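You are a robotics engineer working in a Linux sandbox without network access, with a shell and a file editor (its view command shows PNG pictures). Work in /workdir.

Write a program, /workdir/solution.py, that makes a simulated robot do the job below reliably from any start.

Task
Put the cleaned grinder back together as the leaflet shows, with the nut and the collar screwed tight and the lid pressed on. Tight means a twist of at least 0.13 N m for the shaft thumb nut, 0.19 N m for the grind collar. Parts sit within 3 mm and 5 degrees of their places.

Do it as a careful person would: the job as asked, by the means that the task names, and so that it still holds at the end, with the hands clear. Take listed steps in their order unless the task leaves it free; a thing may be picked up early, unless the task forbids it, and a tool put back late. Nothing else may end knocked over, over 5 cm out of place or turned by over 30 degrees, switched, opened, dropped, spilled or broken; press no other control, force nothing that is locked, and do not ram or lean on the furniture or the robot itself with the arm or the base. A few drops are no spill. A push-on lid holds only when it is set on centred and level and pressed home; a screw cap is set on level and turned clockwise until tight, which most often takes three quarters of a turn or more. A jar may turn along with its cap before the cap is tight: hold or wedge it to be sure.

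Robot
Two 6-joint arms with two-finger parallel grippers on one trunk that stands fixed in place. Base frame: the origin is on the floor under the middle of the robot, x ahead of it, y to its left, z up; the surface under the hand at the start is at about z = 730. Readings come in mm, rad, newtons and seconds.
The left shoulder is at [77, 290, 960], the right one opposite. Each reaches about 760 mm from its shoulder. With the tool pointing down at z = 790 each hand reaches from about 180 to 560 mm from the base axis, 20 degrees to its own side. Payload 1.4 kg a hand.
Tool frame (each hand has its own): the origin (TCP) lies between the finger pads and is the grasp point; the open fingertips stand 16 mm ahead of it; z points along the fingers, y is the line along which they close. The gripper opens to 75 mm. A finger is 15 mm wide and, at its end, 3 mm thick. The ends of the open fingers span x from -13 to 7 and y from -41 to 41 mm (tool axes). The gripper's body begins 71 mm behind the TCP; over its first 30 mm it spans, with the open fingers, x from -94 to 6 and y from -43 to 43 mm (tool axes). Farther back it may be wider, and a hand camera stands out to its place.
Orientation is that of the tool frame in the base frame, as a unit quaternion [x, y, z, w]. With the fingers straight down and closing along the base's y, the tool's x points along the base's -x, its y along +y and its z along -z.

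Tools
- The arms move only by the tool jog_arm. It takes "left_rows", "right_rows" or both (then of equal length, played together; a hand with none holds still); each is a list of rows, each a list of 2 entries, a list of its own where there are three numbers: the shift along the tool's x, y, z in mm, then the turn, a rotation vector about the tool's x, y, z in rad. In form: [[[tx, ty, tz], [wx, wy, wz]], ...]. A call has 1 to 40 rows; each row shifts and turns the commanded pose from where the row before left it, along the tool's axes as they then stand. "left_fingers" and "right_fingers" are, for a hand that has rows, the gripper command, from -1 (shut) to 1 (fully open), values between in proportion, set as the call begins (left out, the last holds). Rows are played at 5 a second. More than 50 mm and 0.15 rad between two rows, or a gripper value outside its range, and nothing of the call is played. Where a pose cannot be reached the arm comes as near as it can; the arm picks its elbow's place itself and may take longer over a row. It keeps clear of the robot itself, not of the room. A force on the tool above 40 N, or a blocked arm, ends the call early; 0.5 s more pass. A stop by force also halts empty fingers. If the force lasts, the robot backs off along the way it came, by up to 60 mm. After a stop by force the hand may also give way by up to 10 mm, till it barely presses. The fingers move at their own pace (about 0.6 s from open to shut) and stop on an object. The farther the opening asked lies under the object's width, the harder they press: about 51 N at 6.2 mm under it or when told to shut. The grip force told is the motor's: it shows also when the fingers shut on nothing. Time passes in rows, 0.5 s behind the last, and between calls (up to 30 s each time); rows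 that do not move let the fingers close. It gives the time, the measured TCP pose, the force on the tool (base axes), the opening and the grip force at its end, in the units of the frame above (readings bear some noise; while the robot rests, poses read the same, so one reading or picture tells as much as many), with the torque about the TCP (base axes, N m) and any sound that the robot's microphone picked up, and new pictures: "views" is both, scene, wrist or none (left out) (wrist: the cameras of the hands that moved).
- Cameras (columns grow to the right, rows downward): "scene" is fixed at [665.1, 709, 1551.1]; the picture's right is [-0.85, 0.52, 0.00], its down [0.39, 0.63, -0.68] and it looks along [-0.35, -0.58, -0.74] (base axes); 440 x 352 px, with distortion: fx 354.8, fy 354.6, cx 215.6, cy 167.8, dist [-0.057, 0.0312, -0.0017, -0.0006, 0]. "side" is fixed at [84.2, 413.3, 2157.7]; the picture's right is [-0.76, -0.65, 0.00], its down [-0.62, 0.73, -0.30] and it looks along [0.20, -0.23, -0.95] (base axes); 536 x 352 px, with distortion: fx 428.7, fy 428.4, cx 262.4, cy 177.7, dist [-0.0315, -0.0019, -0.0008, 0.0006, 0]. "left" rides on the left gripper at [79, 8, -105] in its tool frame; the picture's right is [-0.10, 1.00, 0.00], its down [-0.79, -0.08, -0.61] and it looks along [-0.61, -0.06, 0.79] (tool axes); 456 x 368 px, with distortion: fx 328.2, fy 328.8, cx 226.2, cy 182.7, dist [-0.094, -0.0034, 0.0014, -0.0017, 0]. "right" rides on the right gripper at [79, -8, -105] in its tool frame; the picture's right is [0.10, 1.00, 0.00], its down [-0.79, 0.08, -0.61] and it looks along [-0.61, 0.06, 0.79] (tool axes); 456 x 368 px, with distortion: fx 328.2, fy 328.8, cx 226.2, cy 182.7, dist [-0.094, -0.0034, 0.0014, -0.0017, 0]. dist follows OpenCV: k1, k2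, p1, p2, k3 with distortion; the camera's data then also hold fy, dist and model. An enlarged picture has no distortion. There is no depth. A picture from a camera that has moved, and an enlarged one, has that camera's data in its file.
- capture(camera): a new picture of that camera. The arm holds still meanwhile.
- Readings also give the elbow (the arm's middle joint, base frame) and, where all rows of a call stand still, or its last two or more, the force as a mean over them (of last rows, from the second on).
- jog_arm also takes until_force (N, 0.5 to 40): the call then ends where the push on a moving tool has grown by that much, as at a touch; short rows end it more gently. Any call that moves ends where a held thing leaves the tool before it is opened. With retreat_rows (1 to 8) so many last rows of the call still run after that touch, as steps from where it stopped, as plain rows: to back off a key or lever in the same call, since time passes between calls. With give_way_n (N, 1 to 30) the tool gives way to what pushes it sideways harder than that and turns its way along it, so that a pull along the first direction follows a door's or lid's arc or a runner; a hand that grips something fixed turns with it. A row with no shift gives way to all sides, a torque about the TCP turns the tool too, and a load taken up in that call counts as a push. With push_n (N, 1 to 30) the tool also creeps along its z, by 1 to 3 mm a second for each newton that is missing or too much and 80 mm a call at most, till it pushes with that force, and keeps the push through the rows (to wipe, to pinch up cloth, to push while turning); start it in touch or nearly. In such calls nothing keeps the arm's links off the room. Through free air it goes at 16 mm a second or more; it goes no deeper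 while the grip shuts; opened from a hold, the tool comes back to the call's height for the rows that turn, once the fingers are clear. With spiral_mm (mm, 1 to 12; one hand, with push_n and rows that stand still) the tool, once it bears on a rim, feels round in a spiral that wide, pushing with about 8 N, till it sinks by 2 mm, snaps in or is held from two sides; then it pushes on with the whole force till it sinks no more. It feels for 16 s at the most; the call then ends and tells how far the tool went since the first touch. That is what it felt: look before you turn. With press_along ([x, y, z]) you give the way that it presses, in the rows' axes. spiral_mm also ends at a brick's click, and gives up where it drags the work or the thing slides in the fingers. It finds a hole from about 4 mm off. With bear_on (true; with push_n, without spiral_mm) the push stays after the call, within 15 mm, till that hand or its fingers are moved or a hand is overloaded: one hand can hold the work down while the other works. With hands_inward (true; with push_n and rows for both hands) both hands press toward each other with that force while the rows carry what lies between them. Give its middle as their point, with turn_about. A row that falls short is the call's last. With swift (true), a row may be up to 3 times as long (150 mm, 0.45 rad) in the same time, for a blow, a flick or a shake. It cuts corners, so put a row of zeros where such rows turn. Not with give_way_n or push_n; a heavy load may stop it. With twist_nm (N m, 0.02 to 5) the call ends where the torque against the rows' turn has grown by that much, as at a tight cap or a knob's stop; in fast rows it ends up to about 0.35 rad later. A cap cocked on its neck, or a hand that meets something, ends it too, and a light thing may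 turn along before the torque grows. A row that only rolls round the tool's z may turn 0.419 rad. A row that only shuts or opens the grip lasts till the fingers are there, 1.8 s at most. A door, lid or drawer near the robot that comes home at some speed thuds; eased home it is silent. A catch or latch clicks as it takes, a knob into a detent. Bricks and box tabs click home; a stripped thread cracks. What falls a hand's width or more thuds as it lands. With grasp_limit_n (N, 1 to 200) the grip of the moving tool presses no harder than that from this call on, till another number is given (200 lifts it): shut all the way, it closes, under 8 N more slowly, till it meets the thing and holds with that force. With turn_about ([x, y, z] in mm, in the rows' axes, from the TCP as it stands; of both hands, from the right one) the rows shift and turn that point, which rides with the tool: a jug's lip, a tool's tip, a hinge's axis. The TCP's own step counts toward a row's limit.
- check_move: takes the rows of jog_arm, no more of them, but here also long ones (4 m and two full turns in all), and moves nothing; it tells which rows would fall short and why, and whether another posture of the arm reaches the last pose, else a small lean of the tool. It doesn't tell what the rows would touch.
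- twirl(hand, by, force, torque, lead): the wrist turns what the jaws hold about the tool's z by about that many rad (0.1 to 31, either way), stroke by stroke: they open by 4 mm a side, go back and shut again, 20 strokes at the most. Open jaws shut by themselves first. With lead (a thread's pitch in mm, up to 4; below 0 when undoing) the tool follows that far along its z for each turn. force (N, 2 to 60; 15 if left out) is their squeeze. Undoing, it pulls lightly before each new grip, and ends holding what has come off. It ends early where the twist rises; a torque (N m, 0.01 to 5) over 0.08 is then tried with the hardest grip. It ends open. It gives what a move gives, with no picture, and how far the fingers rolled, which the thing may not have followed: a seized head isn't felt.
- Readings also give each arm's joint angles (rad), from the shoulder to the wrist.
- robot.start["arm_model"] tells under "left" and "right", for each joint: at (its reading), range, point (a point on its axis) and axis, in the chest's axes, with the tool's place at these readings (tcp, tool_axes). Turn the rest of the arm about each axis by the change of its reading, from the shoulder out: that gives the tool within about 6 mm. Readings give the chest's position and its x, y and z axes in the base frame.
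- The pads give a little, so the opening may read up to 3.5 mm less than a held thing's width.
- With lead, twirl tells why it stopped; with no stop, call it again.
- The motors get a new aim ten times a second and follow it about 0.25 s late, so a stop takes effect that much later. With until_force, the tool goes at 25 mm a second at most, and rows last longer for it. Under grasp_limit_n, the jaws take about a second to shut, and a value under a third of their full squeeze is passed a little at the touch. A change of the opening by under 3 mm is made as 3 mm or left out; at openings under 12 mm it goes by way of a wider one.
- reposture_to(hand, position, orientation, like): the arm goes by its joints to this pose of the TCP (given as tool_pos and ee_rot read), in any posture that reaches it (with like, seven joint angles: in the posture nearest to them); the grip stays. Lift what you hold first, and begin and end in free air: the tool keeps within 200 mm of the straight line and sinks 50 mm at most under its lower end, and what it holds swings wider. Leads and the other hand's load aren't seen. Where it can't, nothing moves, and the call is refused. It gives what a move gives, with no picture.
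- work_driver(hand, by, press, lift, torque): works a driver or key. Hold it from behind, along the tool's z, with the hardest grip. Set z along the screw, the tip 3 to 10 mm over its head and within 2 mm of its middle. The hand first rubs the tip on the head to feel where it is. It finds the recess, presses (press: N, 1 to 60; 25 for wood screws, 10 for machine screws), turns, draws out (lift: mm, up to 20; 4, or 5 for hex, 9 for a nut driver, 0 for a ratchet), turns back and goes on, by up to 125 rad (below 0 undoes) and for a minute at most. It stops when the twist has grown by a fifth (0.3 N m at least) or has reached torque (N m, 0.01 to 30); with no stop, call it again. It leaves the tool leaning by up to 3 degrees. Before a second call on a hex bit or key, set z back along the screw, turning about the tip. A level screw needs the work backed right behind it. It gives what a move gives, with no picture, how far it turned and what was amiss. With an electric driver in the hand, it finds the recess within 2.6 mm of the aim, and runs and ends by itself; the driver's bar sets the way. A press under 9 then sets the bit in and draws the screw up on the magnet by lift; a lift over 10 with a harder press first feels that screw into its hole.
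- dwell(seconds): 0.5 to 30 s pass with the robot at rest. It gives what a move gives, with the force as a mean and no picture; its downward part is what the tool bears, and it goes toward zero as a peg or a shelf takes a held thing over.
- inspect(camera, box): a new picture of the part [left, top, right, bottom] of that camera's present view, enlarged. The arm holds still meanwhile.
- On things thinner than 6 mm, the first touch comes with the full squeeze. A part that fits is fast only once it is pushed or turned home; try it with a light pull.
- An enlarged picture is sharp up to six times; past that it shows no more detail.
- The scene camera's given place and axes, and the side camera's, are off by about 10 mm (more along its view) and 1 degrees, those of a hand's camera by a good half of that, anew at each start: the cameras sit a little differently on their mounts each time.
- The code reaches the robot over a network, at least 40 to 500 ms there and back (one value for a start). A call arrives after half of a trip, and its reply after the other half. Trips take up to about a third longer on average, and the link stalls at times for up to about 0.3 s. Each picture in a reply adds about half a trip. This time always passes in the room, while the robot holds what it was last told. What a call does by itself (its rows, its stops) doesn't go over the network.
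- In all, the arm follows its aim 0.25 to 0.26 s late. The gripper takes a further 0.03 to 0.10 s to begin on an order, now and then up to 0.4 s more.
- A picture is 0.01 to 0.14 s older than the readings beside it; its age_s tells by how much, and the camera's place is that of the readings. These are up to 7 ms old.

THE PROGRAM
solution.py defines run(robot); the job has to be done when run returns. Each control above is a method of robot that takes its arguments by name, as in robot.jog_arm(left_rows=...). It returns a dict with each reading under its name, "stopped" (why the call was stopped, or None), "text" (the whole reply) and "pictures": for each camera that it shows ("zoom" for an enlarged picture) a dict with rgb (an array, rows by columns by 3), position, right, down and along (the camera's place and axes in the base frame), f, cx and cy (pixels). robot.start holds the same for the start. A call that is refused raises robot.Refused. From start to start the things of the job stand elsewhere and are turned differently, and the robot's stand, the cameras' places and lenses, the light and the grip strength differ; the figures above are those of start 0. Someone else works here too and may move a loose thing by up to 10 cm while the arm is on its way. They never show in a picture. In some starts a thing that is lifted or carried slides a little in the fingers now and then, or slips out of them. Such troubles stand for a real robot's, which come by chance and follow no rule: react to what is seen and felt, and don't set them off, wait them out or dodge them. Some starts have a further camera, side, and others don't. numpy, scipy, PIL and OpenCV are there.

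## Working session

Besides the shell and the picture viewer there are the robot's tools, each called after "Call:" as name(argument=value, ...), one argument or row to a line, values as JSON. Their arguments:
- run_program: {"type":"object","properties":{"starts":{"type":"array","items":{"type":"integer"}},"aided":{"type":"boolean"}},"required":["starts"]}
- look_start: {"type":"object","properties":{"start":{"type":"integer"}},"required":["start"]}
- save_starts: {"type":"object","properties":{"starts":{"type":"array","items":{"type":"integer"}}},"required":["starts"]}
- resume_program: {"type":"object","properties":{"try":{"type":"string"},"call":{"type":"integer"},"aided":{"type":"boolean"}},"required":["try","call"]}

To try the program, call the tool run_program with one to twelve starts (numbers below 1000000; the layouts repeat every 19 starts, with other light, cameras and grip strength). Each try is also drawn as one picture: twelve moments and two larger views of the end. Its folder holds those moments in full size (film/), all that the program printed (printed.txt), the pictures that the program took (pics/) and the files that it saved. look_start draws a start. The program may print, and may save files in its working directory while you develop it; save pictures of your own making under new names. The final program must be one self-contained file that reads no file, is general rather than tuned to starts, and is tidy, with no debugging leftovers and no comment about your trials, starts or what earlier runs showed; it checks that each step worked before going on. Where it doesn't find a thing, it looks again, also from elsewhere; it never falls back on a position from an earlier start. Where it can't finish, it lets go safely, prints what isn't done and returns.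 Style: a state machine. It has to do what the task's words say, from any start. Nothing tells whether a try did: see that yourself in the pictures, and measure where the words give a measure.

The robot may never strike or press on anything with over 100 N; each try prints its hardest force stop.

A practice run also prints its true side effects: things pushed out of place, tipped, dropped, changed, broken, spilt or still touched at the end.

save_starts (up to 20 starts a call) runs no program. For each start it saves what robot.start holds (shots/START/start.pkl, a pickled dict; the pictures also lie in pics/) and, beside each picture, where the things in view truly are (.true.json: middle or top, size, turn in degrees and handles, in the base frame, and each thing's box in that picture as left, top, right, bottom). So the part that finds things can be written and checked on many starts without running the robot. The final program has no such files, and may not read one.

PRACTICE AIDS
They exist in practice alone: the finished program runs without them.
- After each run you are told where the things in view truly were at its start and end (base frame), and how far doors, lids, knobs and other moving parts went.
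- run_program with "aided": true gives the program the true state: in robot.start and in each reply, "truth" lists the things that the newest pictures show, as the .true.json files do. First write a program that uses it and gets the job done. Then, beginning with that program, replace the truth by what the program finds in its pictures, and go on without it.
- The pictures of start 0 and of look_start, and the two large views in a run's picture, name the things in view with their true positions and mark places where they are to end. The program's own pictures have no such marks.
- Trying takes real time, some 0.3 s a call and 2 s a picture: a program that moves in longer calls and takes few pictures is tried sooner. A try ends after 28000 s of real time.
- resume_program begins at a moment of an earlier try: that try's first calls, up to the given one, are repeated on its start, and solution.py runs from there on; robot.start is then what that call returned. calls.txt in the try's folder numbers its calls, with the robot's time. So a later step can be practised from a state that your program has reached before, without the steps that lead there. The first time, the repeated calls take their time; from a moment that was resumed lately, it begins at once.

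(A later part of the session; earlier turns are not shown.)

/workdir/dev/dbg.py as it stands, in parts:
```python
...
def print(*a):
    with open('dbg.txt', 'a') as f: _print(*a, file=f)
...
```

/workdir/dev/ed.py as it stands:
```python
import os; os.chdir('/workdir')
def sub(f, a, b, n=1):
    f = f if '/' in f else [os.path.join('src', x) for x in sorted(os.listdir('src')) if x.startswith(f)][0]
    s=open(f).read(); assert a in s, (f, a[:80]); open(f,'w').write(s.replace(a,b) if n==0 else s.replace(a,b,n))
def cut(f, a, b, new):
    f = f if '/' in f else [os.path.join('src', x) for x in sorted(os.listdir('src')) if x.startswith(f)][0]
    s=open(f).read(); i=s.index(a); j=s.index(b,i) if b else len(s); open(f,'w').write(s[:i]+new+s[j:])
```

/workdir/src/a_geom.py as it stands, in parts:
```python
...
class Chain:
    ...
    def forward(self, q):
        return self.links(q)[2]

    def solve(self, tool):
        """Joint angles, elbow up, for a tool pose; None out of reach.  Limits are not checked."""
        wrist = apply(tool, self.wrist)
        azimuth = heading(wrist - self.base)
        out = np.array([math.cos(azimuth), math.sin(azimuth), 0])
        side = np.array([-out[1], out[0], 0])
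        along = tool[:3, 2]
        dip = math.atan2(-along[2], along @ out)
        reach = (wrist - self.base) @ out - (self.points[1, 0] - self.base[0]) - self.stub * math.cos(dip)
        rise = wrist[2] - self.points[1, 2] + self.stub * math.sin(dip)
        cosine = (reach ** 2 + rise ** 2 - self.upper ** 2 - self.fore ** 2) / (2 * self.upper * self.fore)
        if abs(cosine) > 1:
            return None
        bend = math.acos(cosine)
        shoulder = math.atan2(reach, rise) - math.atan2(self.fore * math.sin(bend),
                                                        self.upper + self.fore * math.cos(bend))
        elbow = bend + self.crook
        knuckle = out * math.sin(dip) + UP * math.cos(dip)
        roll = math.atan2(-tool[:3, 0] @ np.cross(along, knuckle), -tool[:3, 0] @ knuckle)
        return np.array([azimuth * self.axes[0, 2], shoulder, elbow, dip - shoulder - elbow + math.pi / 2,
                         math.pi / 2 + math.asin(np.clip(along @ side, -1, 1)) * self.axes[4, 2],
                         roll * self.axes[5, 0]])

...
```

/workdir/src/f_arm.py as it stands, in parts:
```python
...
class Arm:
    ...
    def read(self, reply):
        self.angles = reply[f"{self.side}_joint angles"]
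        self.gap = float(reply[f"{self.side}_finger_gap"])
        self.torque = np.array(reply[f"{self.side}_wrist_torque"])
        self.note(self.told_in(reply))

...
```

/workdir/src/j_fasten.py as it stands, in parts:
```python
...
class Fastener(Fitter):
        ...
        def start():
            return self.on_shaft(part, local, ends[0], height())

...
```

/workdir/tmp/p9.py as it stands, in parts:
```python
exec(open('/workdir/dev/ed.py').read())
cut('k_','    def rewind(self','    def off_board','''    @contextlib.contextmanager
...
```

```bash
cd /workdir; cat src/j_fasten.py; cat dev/dbg.py dev/e_common.py dev/e_asm.py dev/e_find.py
```

```text
# ---------------------------------------------------------------- screwing and pressing

@dataclass
class Thread:
    """A thread's lead and the grip that turns it.

    Near its end it is turned in pieces; it is tight once the wrist has lagged by so much more than usual so often.
    """

    lead: float
    force: float
    piece: float
    lag: float
    times: int


THREADS = {"nut": Thread(1.25, 200, 0.45, 1.15 * DEG, 4), "collar": Thread(1.5, 35, 0.24, 2.2 * DEG, 2)}
TIP = np.array([5.0, 0.0, 16.0])


def longest_run(flags):
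    """First and last index of the longest stretch of true flags; None if there is none."""
    runs = [list(group) for flag, group in itertools.groupby(range(len(flags)), flags.__getitem__) if flag]
    return max(((run[0], run[-1]) for run in runs), key=lambda ends: ends[1] - ends[0], default=None)


class Fastener(Fitter):
    """Turning and pressing along the shaft, with a hand that may have to lean to get there."""

    def on_shaft(self, part, local, angle, height):
        """The pose of a hand that holds a part so, at an angle and a height over its seat."""
        return self.body.frame @ shift(*RECIPES[part.kind].seat) @ shift(z=height) @ spin(z=angle) @ local

    def stroke_ends(self, arm, part, local, heights):
        """The angles from and to which a hand can turn a part clockwise; None if it cannot."""
        room, opening = self.room(arm, [part], alone=True), RECIPES[part.kind].width + 10
        radial = heading(-apply(inverse(self.body.frame), arm.chain.base)) - heading(local[:3, 1]) + TURN / 4
        angles = radial + np.linspace(1.2, -1.2, 21)
        run = longest_run([all(room.at(self.on_shaft(part, local, angle, height), opening, cap=2, slack=0.07) > 1
                               for height in heights) for angle in angles])
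        return run and (angles[run[0]], angles[run[1]])

    def turn(self, arm, part, local, angles, heights, **options):
        """Swing the hand about the shaft from one angle and height to another."""
        shares = np.linspace(0, 1, 2 + int(abs(angles[1] - angles[0]) / 0.135))
        path = [arm.joints_for(shift(*arm.bias) @ self.on_shaft(part, local, np.interp(share, (0, 1), angles),
                                                                np.interp(share, (0, 1), heights)))
                for share in np.r_[shares[1:-1], 1 - 0.3 * shares[1], 1]]
        if min(map(arm.chain.slack, path)) < 0:
            raise Setback(f"the {arm.side} arm cannot turn the {part.kind}")
        if min(map(self.room(arm).from_robot, path)) < 30:
            self.park(self.other(arm))
        arm.jog([arm.chain.forward(q) for q in path], **options)

    def lag(self, arm):
        """How far the hand trails a clockwise turn about the shaft."""
        return float(rotvec(arm.told @ inverse(arm.aim)) @ self.body.frame[:3, 2])

    def plan_strokes(self, part):
        """The arm, its hold and the ends of its strokes for screwing a part on."""
        recipe, choices = RECIPES[part.kind], []
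        for arm in self.arms:
            for pitch in range(5, 55, 5):
                local = hand_down((0, 0, recipe.pads[0]), 0, pitch * DEG) @ shift(*-PAD)
                ends = self.stroke_ends(arm, part, local, (0, recipe.rest, recipe.rest + 15 + Arm.RUN_UP))
                if ends and ends[0] - ends[1] > 0.5:
                    choices.append((ends[0] - ends[1] - pitch / 25, len(choices), arm, local, ends))
                    if ends[0] - ends[1] > 2:
                        break
        if not choices:
            raise Setback(f"no hand can turn the {part.kind}")
        return max(choices)[2:]

    def stroke(self, arm, part, local, ends, height, hard):
        """Grip a part, turn it clockwise and let go.  Returns the angle reached and the wrist's last lag.

        With a lag given as `hard` it goes in pieces, and ends at the first that is as hard.
        """
        recipe, thread = RECIPES[part.kind], THREADS[part.kind]
        sink = 4 if height > recipe.rest - 0.6 else 0
        arm.grip(0, thread.force)
        if abs(arm.gap - recipe.width + 1) > 4:
            raise Setback(f"the fingers missed the {part.kind}")
        marks = np.linspace(*ends, 1 + math.ceil((ends[0] - ends[1]) / thread.piece) if hard else 2)
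        heights = np.maximum(height - thread.lead * (ends[0] - marks) / TURN, 0) - sink
        for k in range(1, len(marks)):
            self.turn(arm, part, local, marks[k - 1:k + 1], heights[k - 1:k + 1], **({} if hard else {"twist_nm": 0.4}))
            lag = None if arm.adrift else self.lag(arm)
            if lag is None or hard and lag > hard:
                break
        arm.follow([arm.q])
        arm.grip(recipe.width + 10)
        return wrap(heading((inverse(self.body.frame) @ arm.frame @ inverse(local))[:3, 0]) - marks[k]) + marks[k], lag

    def screw(self, part):
        """Screw a part on, stroke by stroke, till the wrist is wound up against it time and again."""
        recipe, thread = RECIPES[part.kind], THREADS[part.kind]
        arm, local, ends = self.plan_strokes(part)
        seat, way, gaps = shift(*recipe.seat), self.body.frame[:3, 2], (recipe.width + 14, recipe.width + 5)

        def height():
            return max(self.offset(part, seat)[0][2], 0)

        def start():
            return self.on_shaft(part, local, ends[0], height())

        self.travel(arm, shift(*(30 * way)) @ start(), recipe.width)
        arm.settle(shift(*(15 * way)) @ start(), gaps[::-1], 2.5)
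        self.compare(arm, part)
        arm.settle(start(), gaps, 1.5)
        easy, turned, looked, tight, stopped = [0.7 * DEG], 0.0, 0.0, 0, False
        for _ in range(round((recipe.rest / thread.lead + 4) * TURN / (ends[0] - ends[1])) + 2 * thread.times):
            near = stopped or tight or height() < 0.9 + thread.lead * (ends[0] - ends[1]) / TURN
            hard = min(np.median(easy), 1.2 * DEG) + thread.lag if near else None
            reached, lag = self.stroke(arm, part, local, ends, height(), hard)
            stopped = lag is None
            if not stopped and not near:
                easy.append(lag)
            tight += not stopped and bool(near) and lag > hard
            if tight == thread.times:
                return arm.withdraw(way, 35)
            turned += ends[0] - reached
            lower = max(height() - thread.lead * (ends[0] - reached) / TURN, 0)
            part.put(self.body.frame @ seat @ shift(z=lower), (0.2, 0.2, 0.6, 0.01, 0.01, 1), self.body)
            arm.regain()
            self.turn(arm, part, local, (reached, ends[0]), (lower, lower))
            if near or turned - looked > 0.9 * TURN:
                looked = turned
                self.body.loosen((0.5, 0.5, 0.05, 0.001, 0.001, 0.01))
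                if not self.compare(arm, part):
                    raise Lost(part)
            if norm(start()[:3, 3] - arm.frame[:3, 3]) > 3:
                arm.settle(start(), gaps, 2.2)
        raise Setback(f"the {part.kind} does not get tight")

    def press(self, part, force):
        """Press on the middle of a part's top with the shut fingertips."""
        way, choices = self.body.frame[:3, 2], []
        top = apply(part.local, (0, 0, part.shape.high[2]))
        for arm, pitch in itertools.product(self.arms, np.arange(5, 65, 5) * DEG):
            local = hand_down(top, heading(-apply(inverse(self.body.frame), arm.chain.base)), pitch) @ shift(*-TIP)
            room = self.room(arm, [part], alone=True)
            if all(room.at(shift(*(h * way)) @ self.body.frame @ local, 0, slack=0.1) > 3 for h in (-5, 10 + arm.RUN_UP)):
                choices.append((pitch, len(choices), arm, local))
        if not choices:
            raise Setback(f"no hand can press the {part.kind}")
        _, _, arm, local = min(choices)
        self.travel(arm, shift(*((10 + arm.RUN_UP) * way)) @ self.body.frame @ local, 0)
        arm.line_up(lambda: self.body.frame @ local, way, 10, 1.5, lambda: self.compare(arm, part))
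        arm.advance(shift(*(-3 * way)) @ self.body.frame @ local)
        touch, lean = arm.chain.solve(arm.aim), arm.lean(TIP, -force * way)
        shares = np.linspace(0, 1, 13)[1:]
        reply = arm.jog([arm.chain.forward(touch + share * lean) for share in np.r_[shares, 1, 1, 1]])
        if not arm.adrift:
            arm.follow([touch + share * lean for share in 1 - shares])
        arm.slide(30 * way)
        return reply

# ======== debugging hooks (not part of the final program)
import pickle, time, os, traceback
np.set_printoptions(precision=2, suppress=True, linewidth=200)
NAMES = {"body": "blue grinder body", "cup": "catch cup", "chute": "grinder chute", "sweeper": "brass sweeper", "cone": "cone burr", "spacer": "white spacer", "nut": "shaft thumb nut", "spring": "carrier spring", "carrier": "red burr carrier", "ring": "ring burr", "collar": "grind collar", "guard": "orange bean guard", "hopper": "blue hopper", "bellows": "rubber bellows", "lid": "walnut bellows lid"}
DBG = dict(n=0, truth=None, calls=0, t=0, log=[], t0=time.time(), text=False)
_print = print
def print(*a):
    with open('dbg.txt', 'a') as f: _print(*a, file=f)
def say(*a): print(*a); _print(*a)
class Spy:
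    def __init__(s, r): s._r = r; s.start = r.start; s.Refused = r.Refused; DBG['truth'] = r.start.get('truth'); DBG['last'] = r.start
    def __getattr__(s, name):
        f = getattr(s._r, name)
        def call(**k):
            DBG['calls'] += 1
            o = f(**k); DBG['t'] = o.get('time', DBG['t']); DBG['last'] = o
            if o.get('truth'): DBG['truth'] = o['truth']
            extra = [l for l in o['text'].split('\n') if l.strip() and not l.startswith(('left_', 'right_', 'chest', 'time', 'picture', 'truth', 'left joints allow', 'right joints allow'))]
            if name not in ('inspect', 'capture', 'check_move') and (extra and DBG['text'] or o.get('stopped') or any(w in o['text'] for w in ('sound', 'reach', 'thud', 'click', 'crack'))):
                print('   [%d %s]' % (DBG['calls'], name), ' | '.join(extra)[:400], 'STOP:%s' % o['stopped'] if o.get('stopped') else '')
            return o
        return call
def stamp(): return '[c%d t%.0f r%.0f]' % (DBG['calls'], DBG['t'], time.time() - DBG['t0'])
def truth_err(thing):
    if not DBG['truth'] or thing.kind not in NAMES: return ''
    ts = [t for t in DBG['truth'] if t['name'] == NAMES[thing.kind]]
    if not ts: return 'no truth'
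    m = apply(thing.frame, (38.7, 0, 87)) if thing.kind == 'body' else thing.middle
    t = min(ts, key=lambda t: norm(m - t['centre']))
    return 'err %s tilt %.1f/%s' % (np.round(m - t['centre'], 1), angle_between(thing.frame[:3, 2], UP) / DEG, t.get('tilt'))
def jpg(v):
    if not hasattr(v, 'jpg'): v.jpg = cv2.imencode('.jpg', v.rgb, [1, 96])[1]
    return v.jpg
def mark(view, shape, frame, covers, colour):
    if not hasattr(view, 'canvas'):
        view.canvas = cv2.resize(np.ascontiguousarray(view.rgb[..., ::-1]), None, fx=1.5, fy=1.5, interpolation=cv2.INTER_CUBIC); DBG['n'] += 1; view.n = DBG['n']; view.label = ''
    p, _ = view.edges(shape, frame, covers)
    for u in view.project(apply(frame, p)): cv2.circle(view.canvas, tuple(((u + 0.5) * 24 - 8).astype(int)), 12, colour, -1, cv2.LINE_AA, 4)
def flush(view, label):
    view.label += ' ' + label
    im = np.ascontiguousarray(view.canvas[::-1, ::-1] if getattr(view, 'flip', True) else view.canvas).copy(); cv2.putText(im, '%d%s' % (view.n, view.label), (3, 20), 0, 0.7, (0, 255, 255), 2)
    os.makedirs('dbg', exist_ok=True); cv2.imwrite('dbg/%03d.jpg' % view.n, im, [1, 90])
_fit = Bench.fit
def fit_dbg(self, view, camera, thing, shape=None, covers=None, **k):
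    if hasattr(view, "hands") or thing.kind == "board": return _fit(self, view, camera, thing, shape, covers, **k)
    before = thing.frame; rel0 = inverse(camera.frame) @ before
    r = _fit(self, view, camera, thing, shape, covers, **k)
    view.frame = camera.frame
    mark(view, shape or thing.shape, thing.frame, self.covers(thing) if covers is None else covers, (0, 255, 0) if r else (0, 0, 255))
    flush(view, '%s:%s' % (thing.kind, '%.2f' % r.score if r else 'X'))
    c = (shape or thing.shape).points.mean(axis=0) if thing.kind != 'body' else np.array([0, 0, 150.])
    d = apply(inverse(camera.frame) @ thing.frame, c) - apply(rel0, c)
    print('   pic%d %s %s %s moved(cam) %s %s' % (view.n, getattr(camera.holder, 'side', 'scene')[0], thing.kind, '%.2f/%d' % (r.score, r.count) if r else 'FAIL', np.round(d, 1), truth_err(thing)))
    DBG['log'].append(dict(n=view.n, kind=thing.kind, pic=dict(jpg=jpg(view), f=view.f, cx=view.middle[0], cy=view.middle[1], position=view.eye.copy(), right=view.frame[:3, 0], down=view.frame[:3, 1], along=view.frame[:3, 2]), frame=thing.frame, ok=bool(r), hands=[(a.gap, a.frame) for a in self.arms], things=[(t.kind, t.frame) for t in self.things], truth=DBG['truth']))
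    return r
Bench.fit = fit_dbg
def shot(bench, arm, points=None, spare=10, label='shot'):
    v = bench.snap(arm, points, spare); mark(v, Shape(), np.eye(4), (), (0, 0, 0)); flush(v, label); print('   pic%d %s' % (v.n, label))
    DBG['log'].append(dict(n=v.n, kind=label, pic=dict(jpg=jpg(v), f=v.f, cx=v.middle[0], cy=v.middle[1], position=v.eye.copy(), right=v.frame[:3, 0], down=v.frame[:3, 1], along=v.frame[:3, 2]), hands=[(a.gap, a.frame) for a in bench.arms], things=[(t.kind, t.frame) for t in bench.things], truth=DBG['truth']))
    return v
def save_log(): pickle.dump(DBG['log'], open('log.pkl', 'wb'))
def from_truth(bench, truth):
    out = {}
    for t in truth:
        kind = [k for k, n in NAMES.items() if n == t['name']]
        if not kind: continue
        kind = kind[0]; S = SHAPES[kind]; tl = 0.002 if t['tilt'] < 1 else 0.3
        if kind == 'body': F = shift(*t['centre']) @ spin(z=(t['yaw'] - 90) * DEG) @ shift(-38.7, 0, -87); sp = [5, 5, .3 if t['tilt'] < 1 else 5, tl / 3, tl / 3, 0.03]
        else:
            F = shift(*t['centre']) @ spin(z=t['yaw'] * DEG) @ shift(z=-(S.low[2] + S.high[2]) / 2); sp = [4, 4, .3 if t['tilt'] < 1 else 3, tl, tl, 0.5]
        th = bench.add(kind, F, sp); out.setdefault(kind, []).append(th)
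        if kind == 'spacer' and abs(t['centre'][2] - 750) < 1: out['board'] = [bench.add('board', shift(t['centre'][0] + 20, t['centre'][1] - 375, 740), [3, 3, .1, .001, .001, .01])]
    return out
def traced(cls, name, show):
    f = getattr(cls, name)
    def g(self, *a, **k):
        t = time.process_time(); r = f(self, *a, **k); x = show(self, r, time.process_time() - t, *a, **k)
        if x is not None: print('   ' + name, x)
        return r
    setattr(cls, name, g)
traced(Arm, 'glide', lambda s, r, t, goal, way, gain, **k: 'miss %s bias %s' % (goal[:3, 3] - s.frame[:3, 3], s.bias))
traced(Arm, 'advance', lambda s, r, t, goal, *a, **k: 'miss %s' % (goal[:3, 3] - s.frame[:3, 3]))
traced(Arm, 'wiggle', lambda s, r, t, goal, *a, **k: 'miss %s' % (goal[:3, 3] - s.frame[:3, 3]))
traced(Arm, 'settle', lambda s, r, t, goal, *a, **k: 'miss %s bias %s' % (goal[:3, 3] - s.frame[:3, 3], s.bias))
traced(Arm, 'grip', lambda s, r, t, *a, **k: '%s -> %.1f read-aim %s' % (a, s.gap, s.told[:3, 3] - s.aim[:3, 3]))
def once(x):
    if x != DBG.get('once'): DBG['once'] = x; return x
traced(Fitter, 'offset', lambda s, r, t, *a: once('%s tilt %.1f' % (r[0], r[1] / DEG)))
traced(Fitter, 'plan_grasp', lambda s, g, t, part, *a: '%.1fs %s' % (t, g and (g.arm.side, round(float(g.cost), 2), g.opening, 'pitch %.0f' % (angle_between(g.local[:3, 2], -UP) / DEG), 'pad %s' % apply(g.local, PAD))))
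class Pk(pickle.Pickler):
    def persistent_id(s, o): return 'robot' if isinstance(o, Spy) else o.__name__ if isinstance(o, type) and globals().get(o.__name__) is o else None
def checkpoint(b, tag):
    with open('cp_%s.pkl' % tag, 'wb') as f: Pk(f).dump(b)
    say('CHECKPOINT', tag, 'call', DBG['calls'], stamp())
def restore(robot, path):
    class U(pickle.Unpickler):
        def persistent_load(s, p): return robot if p == 'robot' else globals()[p]
    return U(open(path, 'rb')).load()
traced(Fastener, 'lag', lambda s, r, t, arm: once('%.2f T %s gap %.1f' % (r / DEG, arm.torque, arm.gap)))
traced(Fastener, 'plan_strokes', lambda s, r, t, part: '%.1fs %s pitch %.0f range %.2f' % (t, r[0].side, angle_between(r[1][:3, 2], -UP) / DEG, r[2][0] - r[2][1]))
traced(Fastener, 'turn', lambda s, r, t, arm, part, local, angles, heights, *a, **k: '%s %s %s pad %s bias %s %s' % (np.array(angles), np.array(heights), a, apply(inverse(s.body.frame) @ arm.frame, PAD), arm.bias, truth_of(part.kind)))
def truth_of(kind): return [(t['centre'], t['yaw'], t['tilt']) for t in DBG['truth'] or [] if t['name'] == NAMES[kind]]
DBG['wrench'] = []
_read = Arm.read
def read_dbg(self, reply):
    _read(self, reply)
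    if not self.adrift: DBG['wrench'].append((self.side, self.chain.solve(self.aim), self.q, reply[self.side + '_contact_force'], self.torque))
Arm.read = read_dbg
def save_log(): pickle.dump(DBG['log'], open('log.pkl', 'wb')); pickle.dump(DBG['wrench'], open('wrench.pkl', 'wb'))

LIMIT = 600
class Timeout(BaseException): pass
def watchdog(seconds):
    import threading, signal, sys
    def hard():
        print('WATCHDOG hard exit'); sys.stdout.flush(); os._exit(3)
    t = threading.Timer(seconds + 60, hard); t.daemon = True; t.start()
    try:
        def h(*a): raise Timeout()
        signal.signal(signal.SIGALRM, h); signal.alarm(int(seconds))
    except ValueError: print('no alarm')
    return t
def run(robot):
    t = watchdog(LIMIT); robot = Spy(robot)
    try: work(robot)
    except (Exception, Timeout): print(traceback.format_exc()); say(traceback.format_exc().split('\n')[-2][:200])
    save_log(); say(stamp()); t.cancel()

LIMIT = 1500
def setup(robot):
    b = Fastener(robot); b.T = from_truth(b, robot.start['truth']); b.body = b.T['body'][0]
    return b
def true_z(b, kind):
    t = truth_of(kind)
    return t[0][0][2] - b.body.frame[2, 3] - (SHAPES[kind].high[2] + SHAPES[kind].low[2]) / 2 if t else None
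def do(b, part, anyway=False):
    say('==', part.kind, stamp()); rc = RECIPES[part.kind]
    for k in range(3):
        try: arm = b.take(part, b.plan_for_seat(part)); break
        except Setback as e:
            say('take', e)
            for a in b.arms:
                if a.load or a.gap < 60 and norm(a.frame[:3, 3] - part.middle) < 80: a.load = None; a.grip(rc.width + 14); a.withdraw(UP, 30)
            part.hand_over(None, (4, 4, 1, .05, .05, .5)); F = part.frame
            t = truth_of(part.kind); t = min(t, key=lambda t: norm(t[0] - part.middle)); part.put(shift(*t[0]) @ shift(z=-part.shape.high[2] / 2), (4, 4, .5, .03, .03, .5))
    try: seat = b.insert(arm, part)
    except Setback as e:
        say('insert', e)
        if not anyway: raise
        seat = shift(*rc.seat) @ spin(z=heading((inverse(b.body.frame) @ part.frame)[:3, 0]))
    h = b.offset(part, seat)[0][2] if rc.rest or anyway else 0
    b.let_go(arm, b.body.frame[:3, 2], max(35, rc.guide + 15))
    part.put(b.body.frame @ seat @ shift(z=h), (1, 1, 3, .04, .04, 1 if rc.turns > 3 else 0.1), b.body)
    b.compare(arm, part); b.compare(b.other(arm), part); b.offset(part, seat); say('   truth', truth_of(part.kind), 'z', true_z(b, part.kind))
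    checkpoint(b, part.kind)
def shaft(b):
    for k in ('sweeper', 'cone', 'spacer', 'nut'): do(b, b.T[k][0])
    b.screw(b.T['nut'][0]); checkpoint(b, 'tight')
def crown(b):
    for p in b.T['spring']: do(b, p)
    do(b, b.T['carrier'][0], True); do(b, b.T['ring'][0], True)
def top(b):
    do(b, b.T['collar'][0], True)
    c = b.T['collar'][0]; z = true_z(b, 'collar'); RECIPES['collar'].seat = (0, 0, z - 12); RECIPES["collar"].rest = 12
    try: b.screw(c)
    except Setback as e: say('screw', e); [a.withdraw(UP, 35) for a in b.arms]
    z = true_z(b, 'collar'); say('collar z', z); c.put(b.body.frame @ shift(z=z), (.2, .2, .5, .01, .01, 1), b.body); checkpoint(b, 'collared')
    RECIPES['guard'].seat = (0, 0, z + 26.2); do(b, b.T['guard'][0], True)
    RECIPES['hopper'].seat = (0, 0, z + 38); do(b, b.T['hopper'][0], True)
    RECIPES['bellows'].seat = (0, 0, true_z(b, 'hopper') + 30); do(b, b.T['bellows'][0], True)
    if 'lid' not in b.T:
        b.travel(b.arms[1], b.arms[1].home); b.snap(b.arms[1]); b.T.update(from_truth(b, [t for t in DBG['truth'] if 'lid' in t['name']]))
    RECIPES['lid'].seat = (0, 0, true_z(b, 'bellows') + 31); do(b, b.T['lid'][0], True)
    DBG['text'] = True; r = b.press(b.T['lid'][0], 26); say(r['left_contact_force'], r['right_contact_force'], true_z(b, 'lid'))
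def work(robot):
    b = setup(robot); L, R = b.arms; T = b.T
    x, y = [t for t in robot.start['truth'] if 'body' in t['name']][0]['centre'][:2]
    full = survey_pics(b)
    b.T.update(from_truth(b, [t for t in full if t['name'] in [NAMES[k] for k in NAMES if k not in T]]))
    b.park(R); b.visit(L, b.body, (300, 380)); b.park(L); b.visit(R, b.body, (300, 380))
    def among(*ps): return any(abs(x - a) + abs(y - c) < 6 for a, c in ps)
    if among((488, 5), (567, -31)): shaft(b)
    elif among((313, -20), (506, -80)): crown(b); top(b)
    elif among((433, 23), (477, 45)): top(b)
    elif among((488, -37)): crown(b)

LIMIT = 1200
traced(Finder, 'locate', lambda s, f, t, kind, *a: '%s %.2f shown %.1f at %s %.1fs' % (kind, f.merit, f.shown, f.place, t))
traced(Finder, 'peer', lambda s, v, t, place, *a: '%s %s %s' % (place, v and v.arm.side, stamp()))
ALL = {}
_pan = Bench.panorama
def pan(self, arm):
    v = _pan(self, arm); DBG['pan'] = DBG.get('pan', 0) + 1; os.makedirs('pan', exist_ok=True)
    cv2.imwrite('pan/%02d.jpg' % DBG['pan'], v.rgb[::-1, ::-1, ::-1], [1, 92])
    for t in DBG['truth'] or []: ALL[t['name'], tuple(t['centre'])] = t
    return v
Bench.panorama = pan
def report(b):
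    DBG['truth'] = list(ALL.values()); errs = []
    for th in [b.body] + b.parts:
        ts = [t for t in DBG['truth'] if t['name'] == NAMES[th.kind]]
        m = apply(th.frame, (38.7, 0, 87)) if th.kind == 'body' else th.middle
        if ts: t = min(ts, key=lambda t: norm(m - t['centre'])); errs.append((th.kind, m - t['centre'], angle_between(th.frame[:3, 2], UP) / DEG, t['tilt']))
    med = np.median([e[1] for e in errs], axis=0)
    say('surveyed', DBG['pan'], 'views', stamp(), 'gauge', med, [(k, (e - med).round().tolist(), round(a), c) for k, e, a, c in errs if norm(e - med) > 4 or abs(a - c) > 4])
def work(robot):
    for t in robot.start['truth']: ALL[t['name'], tuple(t['centre'])] = t
    b = Finder(robot); b.survey(); report(b); checkpoint(b, 'survey')
```

```bash
cd /workdir; cat src/k_find.py
```

```text
# ---------------------------------------------------------------- finding things

CELL = 5.0
CELLS = np.mgrid[120:900:CELL, -750:750:CELL, :1][..., 0].transpose(1, 2, 0)

# Colours are lightness, red over green and green over blue, each against the board's wood: a middle and a leeway.
SHADES = np.array([(1 / 3, 1 / 3, 1 / 3), (1, -1, 0), (0, 1, -1)], np.float32)
GREY = np.array([-12, -19, -28], np.float32)
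STEEL, BRASS = ((-20, -11, -19), (130, 12, 19)), ((-30, 9, 64), (90, 15, 28))
PAPER, BLUE, BLACK = ((50, -14, -20), (35, 9, 12)), ((-85, -39, -59), (70, 13, 15)), ((-170, -13, -25), (70, 12, 14))
COLOURS = {"body": BLUE, "carrier": ((-90, 78, -4), (80, 24, 25)), "hopper": BLUE, "guard": ((-45, 44, 58), (75, 16, 32)),
           "collar": STEEL, "bellows": BLACK, "cup": STEEL, "lid": ((-78, 28, 12), (45, 13, 17)), "ring": STEEL,
           "chute": BLACK, "sweeper": BRASS, "cone": STEEL, "nut": BRASS, "spacer": ((50, -15, -26), (50, 10, 13)),
           "spring": STEEL}

# Which of its own directions may point up when a part has been laid down or has fallen.
CHUTE_UPS = [(0, 1, 0), (0, -1, 0), (0, 0, -1), (1, 0, 0), (0.39, 0, 0.92)]
FALLEN_UPS = [(0, 0, -1), (1, 0, 0)]

# Where the left hand looks from at first, the right one in mirror: x, y, z, yaw, and pitch in degrees.
LOOKOUTS = [(370, 420, 965, 1.0, 0), (310, 290, 980, 0, -5), (380, 330, 965, -1.2, 0),
            (350, 160, 965, 1.0, 0), (290, 110, 980, -0.2, -5), (330, 130, 965, -1.3, 0)]


def votes_from(views, maps, z):
    """For each cell of the table's plan, the mean of what the views' maps tell about it at a height."""
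    points = CELLS + np.multiply.outer(z, UP)
    total, count = np.zeros((2, *CELLS.shape[:2]))
    for view, values in zip(views, maps):
        shown = view.look_up(view.open, points) * np.minimum(view.scale(points) / 1.5, 1) ** 2
        total, count = total + shown * view.look_up(values, points), count + shown
    return total / (count + 0.2), count


def footprint(votes, outline, yaw=0.0, seam=4):
    """For each cell, the mean of the votes under an outline that is put there, less that of a seam round it."""
    half = math.ceil(np.linalg.norm(outline, axis=1).max() / CELL) + seam + 1
    corners = np.array(outline) @ rotation((0, 0, yaw))[:2, :2].T / CELL + half
    inner = cv2.fillPoly(np.zeros((2 * half + 1,) * 2, np.float32), [np.round(corners[:, ::-1]).astype(np.int32)], 1)
    outer = cv2.dilate(inner, np.ones((2 * seam + 1,) * 2)) - inner
    return cv2.filter2D(votes, -1, inner / inner.sum() - 0.5 * outer / outer.sum(), borderType=cv2.BORDER_CONSTANT)


def best_place(votes, outline, yaws, z):
    """The pose, at a height, in which an outline gathers the most votes; and how many."""
    rates = [footprint(votes, outline, yaw) for yaw in yaws]
    k = int(np.argmax([values.max() for values in rates]))
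    return shift(*CELLS.reshape(-1, 3)[rates[k].argmax()] + z * UP) @ spin(z=yaws[k]), rates[k].max()


def likeness(shade, colour):
    return np.clip(2 * (1.4 - np.linalg.norm((shade - np.float32(colour[0])) / np.float32(colour[1]), axis=-1)), 0, 1)


def sole(shape):
    """A shape's edge points, lowered so that they reach down as far as it does."""
    return shape.points - UP * (shape.points[:, 2].min() - shape.low[2])


def level_axes(shape, frame):
    """The room's axes at the middle of a shape, in the shape's own frame."""
    return pose(frame[:3, :3].T, (shape.low + shape.high) / 2)


@dataclass
class Find:
    """What came of trying a shape at a place."""

    merit: float
    place: np.ndarray
    shown: float = 0.0
    frame: np.ndarray = None
    spread: tuple = None
    views: list = None


class Finder(Fastener):
    """Finding the board, the leaflet, the body and the parts in pictures of the table."""

    def overlook(self, arm, view):
        """Note in a view which pixels are not hidden by the robot itself."""
        view.arm, view.play = arm, arm.play
        view.hands = [(hand_shape(round(arm.gap)), arm.frame, 2.0), (SHAPES["trunk"], np.eye(4), 2.0)]
        ground = view.ground(view.pixels(8), TABLE)
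        shown = ~hidden_by(view.hands, ground.reshape(-1, 3), view.eye).reshape(ground.shape[:2]) & (view.scale(ground) > 0.7)
        view.open = cv2.resize(cv2.erode(shown.astype(np.float32), np.ones((2, 2))), tuple(view.size // 2))
        view.shade = 100 * np.log(cv2.resize(view.rgb, tuple(view.size // 2), interpolation=cv2.INTER_AREA)
                                  + np.float32(8)) @ SHADES.T
        return view

    @contextlib.contextmanager
    def back_at(self, view):
        """For a while, think of the arm that took a picture as standing where it stood then."""
        arm, told = view.arm, view.arm.told
        arm.note(view.told @ inverse(arm.camera.anchor))
        arm.play = view.play
        view.frame = arm.camera.frame
        yield
        arm.note(told)

    def off_board(self, points):
        """How far points lie outside the board's outline; below zero over it."""
        return (np.abs(apply(inverse(self.board.frame), points)[..., :2]) - self.board.shape.high[:2]).max(axis=-1)

    def support(self, points):
        return np.where(self.off_board(points) < 0, BOARD, TABLE)

    def on_table(self, points):
        """Whether points lie on the board or on the table round it."""
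        return (self.off_board(points) < 220) & (apply(inverse(self.board.frame), points)[..., 0] > -215)

    def find_board(self, views):
        """Find the board, and from its outline where each hand's camera truly was."""
        warmths = [np.log(view.rgb[..., 0] + np.float32(30)) - np.log(view.rgb[..., 2] + np.float32(30)) for view in views]
        wood = [warmth > np.percentile(warmth, 25) + 0.3 for warmth in (cv2.GaussianBlur(w, (0, 0), 0.7) for w in warmths)]
        frame, share = best_place(votes_from(views, wood, BOARD)[0], BOARD_OUTLINE, np.arange(-90, 90, 2) * DEG, BOARD)
        if share < 0.3:
            raise Setback("the board is not to be seen")
        self.board = self.add("board", frame, (12, 12, 0.1, 0.001, 0.001, 0.03))
        shown = [len(view.edges(self.board.shape, self.board.frame, view.hands)[0]) for view in views]
        order, prior, rounds = np.argsort(shown)[::-1], (self.belief.mean, self.belief.cov), []
        wood = [ndimage.label(ndimage.binary_opening(mask, iterations=3))[0].astype(np.int16) for mask in wood]
        while len(rounds) < 2 or len(rounds) < 5 and max(rounds)[0] < 0.72:
            self.belief.mean, self.belief.cov = map(np.copy, prior)
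            fits = [self.register(views[i], wood[i]) for i in order]
            rounds.append((sum(fit.score * fit.count for fit in fits if fit) / sum(shown), len(rounds),
                           self.belief.mean, self.belief.cov))
            order = np.r_[order[2:8], order[:2], order[8:]]
        self.belief.mean, self.belief.cov = max(rounds)[2:]
        self.things.append(Thing(self.belief, "dock", shift(*DOCK), (1, 1, 0.1, 0.001, 0.001, 0.01), self.board))

    def register(self, view, patches):
        """Fit the board's outline in a view, led by the numbered patches of wood colour that lie on it."""
        with self.back_at(view):
            inner = view.project(apply(self.board.frame, np.mgrid[-120:121:20, -380:381:20, :1].reshape(3, -1).T))
            inner = inner[view.holds(inner)].astype(int)
            mask = ndimage.binary_fill_holes(np.isin(patches, np.setdiff1d(patches[inner[:, 1], inner[:, 0]], 0)))
            sketch = view.cut()
            sketch.tone = cv2.GaussianBlur(np.dstack([mask] * 3) * np.float32(100), (0, 0), 1)
            return self.fit(view.cut(), view.arm.camera, self.board, covers=view.hands, sketch=sketch)

    def study(self, view):
        """Refer a view's colours to the board's wood, and note how much each pixel stands out from the bare top."""
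        with self.back_at(view):
            ground = view.ground(view.pixels(2), BOARD)
        beside = self.off_board(ground)
        near = (view.open > 0.9) & self.on_table(ground)
        view.odd = np.zeros_like(view.open)
        if near.sum() < 2000:
            view.open = view.odd
            return
        view.shade = view.shade - np.median((view.shade - (beside > 0)[..., None] * GREY)[near], axis=0)
        apart = []
        for plain, side in ((0 * GREY, -beside), (GREY, beside)):
            bare = (near & (side > 0) & (likeness(view.shade, (plain, (35, 8, 10))) > 0.5)).astype(np.float32)
            weights = cv2.blur(bare, (41, 41))[..., None]
            usual = (cv2.blur(view.shade * bare[..., None], (41, 41)) + 0.02 * plain) / (weights + 0.02)
            apart.append(np.linalg.norm((view.shade - usual) / np.float32((26, 7, 9)), axis=-1) + 99 * (side < -6))
        view.odd = np.clip(np.minimum(*apart) - 1, 0, 1).astype(np.float32)
        for thing in self.things:
            self.blot(view, thing)

    def blot(self, view, thing):
        """What a known thing covers tells nothing about other things."""
        points = apply(thing.frame, thing.shape.points)
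        points = points[(points - view.eye) @ view.frame[:3, 2] > 30]
        if thing is not self.board and len(points) > 2:
            outline = cv2.convexHull(np.round(view.project(points) / 2).astype(np.int32))
            cv2.fillPoly(view.open, [outline], 0)
            cv2.polylines(view.open, [outline], True, 0, 12 if thing.kind == "leaflet" else 3)

    def find_leaflet(self, views):
        """Find the leaflet by the front edge of its paper behind the board."""
        votes = votes_from(views, [likeness(view.shade, PAPER) for view in views], TABLE + 8)[0]
        paper = np.maximum.accumulate(votes * (apply(inverse(self.board.frame), CELLS)[..., 0] > self.board.shape.high[0] - 30))
        front = np.maximum(paper - np.roll(paper, 4, axis=0), 0)
        frame, share = best_place(front, rounded(10, 10, 210, 1), np.arange(-40, 41, 2) * DEG, TABLE)
        if share > 0.15:
            leaflet = self.add("leaflet", frame, (8, 8, 0.1, 0.001, 0.001, 0.03))
            for view in views:
                self.blot(view, leaflet)
        return share

    def holders(self, kind):
        """The poses in which the board's holders bear a part."""
        held = {"spacer": [shift(*POST)], "chute": [shift(*DOCK) @ spin(z=yaw) @ shift(36, 0, 2) for yaw in (0, math.pi)]}
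        return [self.board.frame @ local for local in held.get(kind, ())]

    def rests(self, kind, place, ups, yaws=None):
        """The poses, each with its spreads, in which a thing may lie at a place."""
        shape, beside = SHAPES[kind], self.off_board(place)
        radius, middle = norm((shape.high - shape.low)[:2]) / 2.8, (shape.low + shape.high) / 2 * (kind != "body")
        outward = [self.off_board(place + step) - beside for step in np.eye(3)]
        slants = [(0, level) for level, fits in ((BOARD, beside < 15), (TABLE, beside > radius - 15)) if fits]
        if -0.7 * radius - 8 < beside < radius + 8 or kind == "body" and beside > -130:
            slants += [(min(share * (BOARD - TABLE) / radius, 0.6), TABLE) for share in (0.5, 0.8)]
        rests = []
        for up, (tilt, level) in itertools.product(ups, slants):
            period = TURN if norm(up[:2]) and not shape.period else shape.period
            loose = 0.08 if tilt or kind == "chute" or norm(up[:2]) else 0.03 if len(slants) > 1 else 0.005
            for yaw in np.arange(0, period + 0.01, 0.22) if yaws is None else yaws:
                frame = (shift(*place) @ spin(*tilt * np.cross(UP, outward)) @ spin(z=yaw) @ pose(swing(up, UP))
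                         @ shift(*-middle))
                rise = level - apply(frame, sole(shape))[:, 2].min()
                rests.append((shift(z=rise) @ frame, (4, 4, 0.3 + 20 * loose, loose, loose, 0.15)))
        return rests + [(frame, (2, 2, 1, 0.02, 0.02, 0.05)) for frame in self.holders(kind)
                        if norm(frame[:2, 3] - place[:2]) < 35]

    def unsteadiness(self, kind, frame):
        """By how many millimetres a thing in this pose would hover, sink in or topple."""
        shape = SHAPES[kind]
        if kind == "body" or any(norm(frame[:3, 3] - held[:3, 3]) < 5 for held in self.holders(kind)):
            return 0.0
        points = apply(frame, sole(shape))
        beside = self.off_board(points)
        least, most = (points[:, 2] - np.where(beside < leeway, BOARD, TABLE) for leeway in (3, -3))
        borne = points[least < max(least.min(), 0) + 2.5, :2].astype(np.float32)
        inside = cv2.pointPolygonTest(cv2.convexHull(borne), apply(frame, shape.points.mean(axis=0))[:2].tolist(), True)
        return max(least.min(), -most.min(), -inside, 1.5) - 1.5

    def examine(self, kind, place, views, likes, rests):
        """Try a thing's shape at a place in the views that show it best."""
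        shape = SHAPES[kind]
        size = norm(shape.high - shape.low) / 2
        around = place + 0.5 * size * np.vstack([np.eye(3), -np.eye(3), np.zeros(3)])
        worths = np.array([view.look_up(view.open, around).mean() ** 3 * view.scale(place) for view in views])
        chosen = [i for i in np.argsort(worths)[:-4:-1] if worths[i] > 0.25 * worths.max()]
        cuts = {i: views[i].cut(place, 1.3 * size + 20) for i in chosen}
        covers = {i: views[i].hands + self.covers(hands=())[:-1] for i in chosen}
        tints = {i: cv2.dilate(likes[i] * views[i].open, np.ones((5, 5))) for i in chosen}

        def judge(i, start, frame, spread):
            stiffness = np.linalg.inv(variance(spread, level_axes(shape, frame)))
            fit = refine(cuts[i], shape, start, stiffness, frame, covers[i])
            tint = views[i].look_up(tints[i], apply(fit.frame, fit.points)).sum() / max(fit.count, 1)
            whole = len(cuts[i].edges(shape, fit.frame, (), -1000)[0])
            merit = (fit.score - 1 / math.sqrt(fit.count + 4)) * (0.3 + 0.7 * tint) * min(1, fit.count / (0.55 * whole + 1))
            return merit * (1 - min(0.04 * self.unsteadiness(kind, fit.frame), 0.3)), fit.frame, spread

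        best = Find(0.0, place)
        if not chosen:
            return best
        firsts = []
        for frame in search(cuts[chosen[0]], shape, [rest[0] for rest in rests], 7 + 0.25 * size, covers[chosen[0]],
                            5 + len(rests) // 25, True):
            rest = min(rests, key=lambda rest: abs(rest[0][2, 3] - frame[2, 3]) + norm(rest[0][:3, :3] - frame[:3, :3]))
            firsts.append(judge(chosen[0], frame, frame, rest[1]))
        for merit, frame, spread in sorted(firsts, key=lambda first: -first[0])[:3 + len(rests) // 60]:
            merits = [judge(i, (search(cuts[i], shape, [frame], 4, covers[i], 1) or [frame])[0], frame, spread)[0]
                      for i in chosen[1:]]
            merit = np.average([merit] + merits, weights=worths[chosen])
            if merit > best.merit:
                best = Find(merit, place, worths[chosen].sum(), frame, spread, [views[i] for i in chosen])
        return best

    def locate_body(self, views):
        """The likeliest find of the body, which is sought by its base."""
        likes = [view.odd * likeness(view.shade, BLUE) for view in views]
        votes = votes_from(views, likes, BOARD + 20)[0] * votes_from(views, [view.odd for view in views], BOARD + 20)[0]
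        base = best_place(np.sqrt(votes), np.subtract(BASE_OUTLINE, (BASE_MIDDLE, 0)), np.arange(0, math.pi, 0.05), BOARD)[0]
        finds = []
        for frame in (base @ spin(z=turn) @ shift(-BASE_MIDDLE, 0, 50) for turn in (0, math.pi)):
            rests = self.rests("body", frame[:3, 3], [UP], heading(frame[:3, 0]) + np.arange(-2, 3) * 0.1)
            finds.append(self.examine("body", frame[:3, 3], views, [view.odd for view in views], rests))
        return max(finds, key=lambda find: find.merit)

    def locate(self, kind, views, fallen=False):
        """The likeliest find of one kind of thing in the views."""
        if kind == "body":
            return self.locate_body(views)
        shape, best = SHAPES[kind], Find(0.0, None)
        radius, height = {"cup": (26, 52), "chute": (14, 15), "guard": (21, 10)}.get(
            kind, (min((shape.high - shape.low)[:2]) / 2, shape.high[2] / 2))
        ups = [UP] + (CHUTE_UPS if kind == "chute" else FALLEN_UPS if fallen else [])
        likes = [view.odd * likeness(view.shade, COLOURS[kind]) for view in views]
        cells = CELLS + np.multiply.outer(self.support(CELLS) + height, UP)
        rates = footprint(votes_from(views, likes, cells[..., 2])[0], rounded(0, *[radius - 2] * 3), 0, 2) * self.on_table(cells)
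        least = max(0.06, 0.3 * rates.max())
        for _ in range(6):
            if rates.max() < least or best.merit > 0.48 and radius > 12:
                break
            place = cells.reshape(-1, 3)[rates.argmax()]
            rates[np.linalg.norm(cells - place, axis=-1) < radius + 8] = 0
            best = max(self.examine(kind, place, views, likes, self.rests(kind, place, ups)), best, key=lambda find: find.merit)
        return best

    def adopt(self, thing, find, views):
        """Take a find for a thing."""
        thing.put(find.frame, find.spread, None, level_axes(thing.shape, find.frame))
        self.things.append(thing)
        for view in find.views:
            with self.back_at(view):
                self.fit(view.cut(thing.middle, norm(thing.shape.high - thing.shape.low)), view.arm.camera, thing,
                         covers=view.hands + self.covers(thing, ())[:-1])
        for view in views:
            self.blot(view, thing)

    def view_from(self, arm, frame):
        self.travel(arm, frame, 0)
        return self.overlook(arm, self.panorama(arm))

    def peer(self, place, views):
        """One more view of a place, from a side that these views do not have; None if no hand gets there."""
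        around = place + 22 * np.vstack([np.eye(3)[:2], -np.eye(3)[:2], UP])
        sides = [view.eye - place for view in views if view.look_up(view.open, around).mean() > 0.5]

        def merit(eye):
            fresh = min((angle_between(eye - place, side) for side in sides), default=1)
            return self.showing(around, eye) * min(1, 0.3 + 1.5 * fresh)

        for arm in sorted((arm for arm in self.arms if not arm.load), key=lambda arm: norm(place - arm.chain.base)):
            frame = self.viewpoint(arm, place, (290, 350, 230), merit)
            if frame is not None:
                try:
                    view = self.view_from(arm, frame)
                except Setback:
                    continue
                self.fit(view.cut(), arm.camera, self.board)
                self.study(view)
                return view
        return None

    def gather(self, missing, views, hope, fallen=False):
        """Find the missing things.  Doubtful finds get a closer look, and then the places that were seen least.

        `hope` tells for each cell of the table's plan how likely they are there.
        """
        cells, closely = CELLS + (BOARD + 8) * UP, []
        for _ in range(14):
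            doubtful = []
            for thing in list(missing):
                find = self.locate(thing.kind, views, fallen or len(closely) > 7)
                looks = sum(norm(find.place - place) < 40 for place in closely) if find.merit else 0
                if find.merit > 0.47 - 0.06 * min(looks, 2) and find.shown > 2.2 - looks:
                    missing.remove(thing)
                    self.adopt(thing, find, views)
                elif find.merit > 0.25 and looks < 2:
                    doubtful.append(find)
            self.unknown = max((thing.shape.high[2] + 10 for thing in missing), default=0)
            if not missing:
                return
            unseen = hope * self.on_table(cells) * np.exp(-2 * votes_from(views, [view.odd for view in views], BOARD + 8)[1])
            place = cells.reshape(-1, 3)[cv2.GaussianBlur(unseen, (0, 0), 7).argmax()]
            if doubtful and (len(closely) % 2 or max(find.merit for find in doubtful) > 0.33):
                place = max(doubtful, key=lambda find: find.merit).place
            hope = hope * np.clip(np.linalg.norm(cells - place, axis=-1) / 120, 0.15, 1)
            closely.append(place)
            views += filter(None, [self.peer(place, views)])
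        raise Setback("not found: " + ", ".join(thing.kind for thing in missing))

    def survey(self):
        """Look over the whole table with both hands, and find everything."""
        views, self.unknown = [], SHAPES["body"].high[2]
        for arm in self.arms:
            self.park(self.other(arm))
            side = np.sign(arm.chain.base[1])
            for x, y, z, yaw, pitch in LOOKOUTS:
                with contextlib.suppress(Setback):
                    views.append(self.view_from(arm, hand_down((x, side * y, z), side * yaw, pitch * DEG)))
        self.find_board(views)
        for view in views:
            self.study(view)
        self.find_leaflet(views)
        self.parts = [Thing(self.belief, kind, np.eye(4), [1] * 6) for kind in [*COLOURS, "spring", "spring"]]
        self.body = self.parts.pop(0)
        self.gather([self.body, *self.parts], views, np.clip((130 - self.off_board(CELLS)) / 80, 0, 1))

    def seek(self, thing):
        """Find a thing that has been moved or has fallen."""
        hope = np.exp(-0.5 * (np.linalg.norm(CELLS[..., :2] - thing.middle[:2], axis=-1) / 90) ** 2)
        if thing in self.things:
            self.things.remove(thing)
        self.gather([thing], [], hope + 0.01, True)
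```

```bash
cd /workdir; cp -r src bak/src_1130; cat > /tmp/e1.py <<'EOF'
exec(open('/workdir/dev/ed.py').read())
cut('a_', '    def solve(self, tool):', None, '''    def solve_all(self, tools):
        """Joint angles, elbow up, for a stack of tool poses; not numbers out of reach.  Limits are not checked."""
        x, y, z = (tools[:, :3, :3] @ self.wrist + tools[:, :3, 3] - self.base).T
        azimuth = np.arctan2(y, x)
        (back_out, along_out), (back_side, along_side) = (
            (a[:, None] * tools[:, 0, :3:2] + b[:, None] * tools[:, 1, :3:2]).T
            for a, b in ((np.cos(azimuth), np.sin(azimuth)), (-np.sin(azimuth), np.cos(azimuth))))
        dip = np.arctan2(-tools[:, 2, 2], along_out)
        reach = np.hypot(x, y) - (self.points[1, 0] - self.base[0]) - self.stub * np.cos(dip)
        rise = z + self.base[2] - self.points[1, 2] + self.stub * np.sin(dip)
        cosine = (reach ** 2 + rise ** 2 - self.upper ** 2 - self.fore ** 2) / (2 * self.upper * self.fore)
        bend = np.arccos(np.where(np.abs(cosine) <= 1, cosine, np.nan))
        shoulder = np.arctan2(reach, rise) - np.arctan2(self.fore * np.sin(bend), self.upper + self.fore * np.cos(bend))
        elbow, swerve = bend + self.crook, np.arcsin(np.clip(along_side, -1, 1))
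        roll = np.arctan2(back_side / np.cos(swerve), -back_out * np.sin(dip) - tools[:, 2, 0] * np.cos(dip))
        return np.stack([azimuth * self.axes[0, 2], shoulder, elbow, dip - shoulder - elbow + math.pi / 2,
                         math.pi / 2 + swerve * self.axes[4, 2], roll * self.axes[5, 0]], -1)

    def solve(self, tool):
        """Joint angles for one tool pose; None out of reach."""
        q = self.solve_all(tool[None])[0]
        return None if np.isnan(q[1]) else q

    def slack(self, q):
        """How far the joints stay from their limits, and the arm, in decimetres, from being stretched."""
        if q is None:
            return -1.0
        stretch = (self.upper + self.fore) * (1 - np.cos((q[..., 2] - self.crook) / 2))
        return np.minimum(np.minimum(q - self.limits[:, 0], self.limits[:, 1] - q).min(axis=-1),
                          (np.copysign(stretch, q[..., 2] - self.crook) - 2.5) / 100)
''')
EOF
python3 /tmp/e1.py; cat dev/off.py dev/o_feas.py dev/build.sh; cat > /tmp/t1.py <<'EOF'
import pickle, numpy as np, time
st = pickle.load(open('/workdir/shots/0/start.pkl','rb'))
A={}; exec(open('/workdir/bak/src_1130/a_geom.py').read(), A)
B={}; exec(open('/workdir/src/a_geom.py').read(), B)
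ca, cb = (M['Chain'](st['arm_model']['left'], np.round(st['chest position'])) for M in (A,B))
rng=np.random.default_rng(0); worst=0
for i in range(500):
    q=rng.uniform(ca.limits[:,0], ca.limits[:,1]); T=ca.forward(q); a,b=ca.solve(T),cb.solve(T)
    if a is None or b is None: assert a is None and b is None; continue
    worst=max(worst,np.abs(a-b).max())
print(worst, ca.upper, ca.fore, ca.limits)
t=time.time(); [ca.solve(T) for _ in range(1000)]; print(time.time()-t); t=time.time(); [cb.solve(T) for _ in range(1000)]; print(time.time()-t)
EOF
python3 /tmp/t1.py
```

```text
exec(open('/workdir/dev/load.py').read())
_s=open('/workdir/dev/dbg.py').read(); exec(_s[_s.index('NAMES ='):_s.index('DBG =')]); exec(_s[_s.index('def from_truth'):_s.index('def traced')])
class Fake:
    class Refused(Exception): pass
    def __init__(s,n): s.start=pickle.load(open('/workdir/shots/%d/start.pkl'%n,'rb'))
    def check_move(s,**k): return {}
import json
def truth(n):
    out={}
    for f in glob.glob('/workdir/shots/%d/pics/*.true.json'%n):
        d=json.load(open(f)); d=d if isinstance(d,list) else d.get('things',d)
        for t in d: out[t['name'],tuple(t['centre'])]=t
    return list(out.values())
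def bench(n,cls=None):
    Bench.calibrate=lambda *a:None
    b=(cls or Fastener)(Fake(n)); b.T=from_truth(b,truth(n)); b.body=b.T['body'][0]; return b
exec(open('/workdir/dev/off.py').read())
ORDER='cup chute sweeper cone spacer nut spring spring spring carrier ring collar guard hopper bellows lid'.split()
for n in map(int,sys.argv[1].split(',')):
    b=bench(n); out=[]; t0=time.time()
    for kind in ORDER[:int(sys.argv[2])]:
        if not b.T.get(kind): out.append(kind+':?'); continue
        part=b.T[kind].pop()
        g=b.plan_for_seat(part)(b.arms)
        if not g and kind not in ():
            F=part.frame; res=None
            for y in (300,-300):
              for yaw in ((0,1.57,3.14,-1.57) if kind=='chute' else (0,)):
                part.put(shift(400,y*1.8,730)@spin(z=yaw),[1]*6); res=res or b.plan_for_seat(part)(b.arms)
            out.append('%s:%s'%(kind.upper(),'restage' if res else 'NO'))
        elif g.cost>2 or kind=='spring': out.append('%s:%s%.1f/p%.0f'%(kind,g.arm.side[0],g.cost,angle_between(g.local[:3,2],-UP)/DEG))
        part.put(b.body.frame@b.seats(part)[0],[1]*6,b.body)
    print(n,' '.join(out),'%.0fs'%(time.time()-t0),flush=True)
#!/bin/bash
# usage: build.sh [dev files...]  -> solution.py
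cd /workdir; cat src/*.py > solution.py
for f in "$@"; do cat dev/$f.py >> solution.py; done
python3 -m py_compile solution.py && wc -l solution.py
3.4861002973229915e-14 263.97062315749207 252.24037109690835 [[-2.58309  3.01942]
 [-1.53589  2.05949]
 [ 0.03491  3.05433]
 [-1.53589  1.53589]
 [ 0.03491  3.10669]
 [-2.05949  2.05949]]
0.03452467918395996
0.05110931396484375
```

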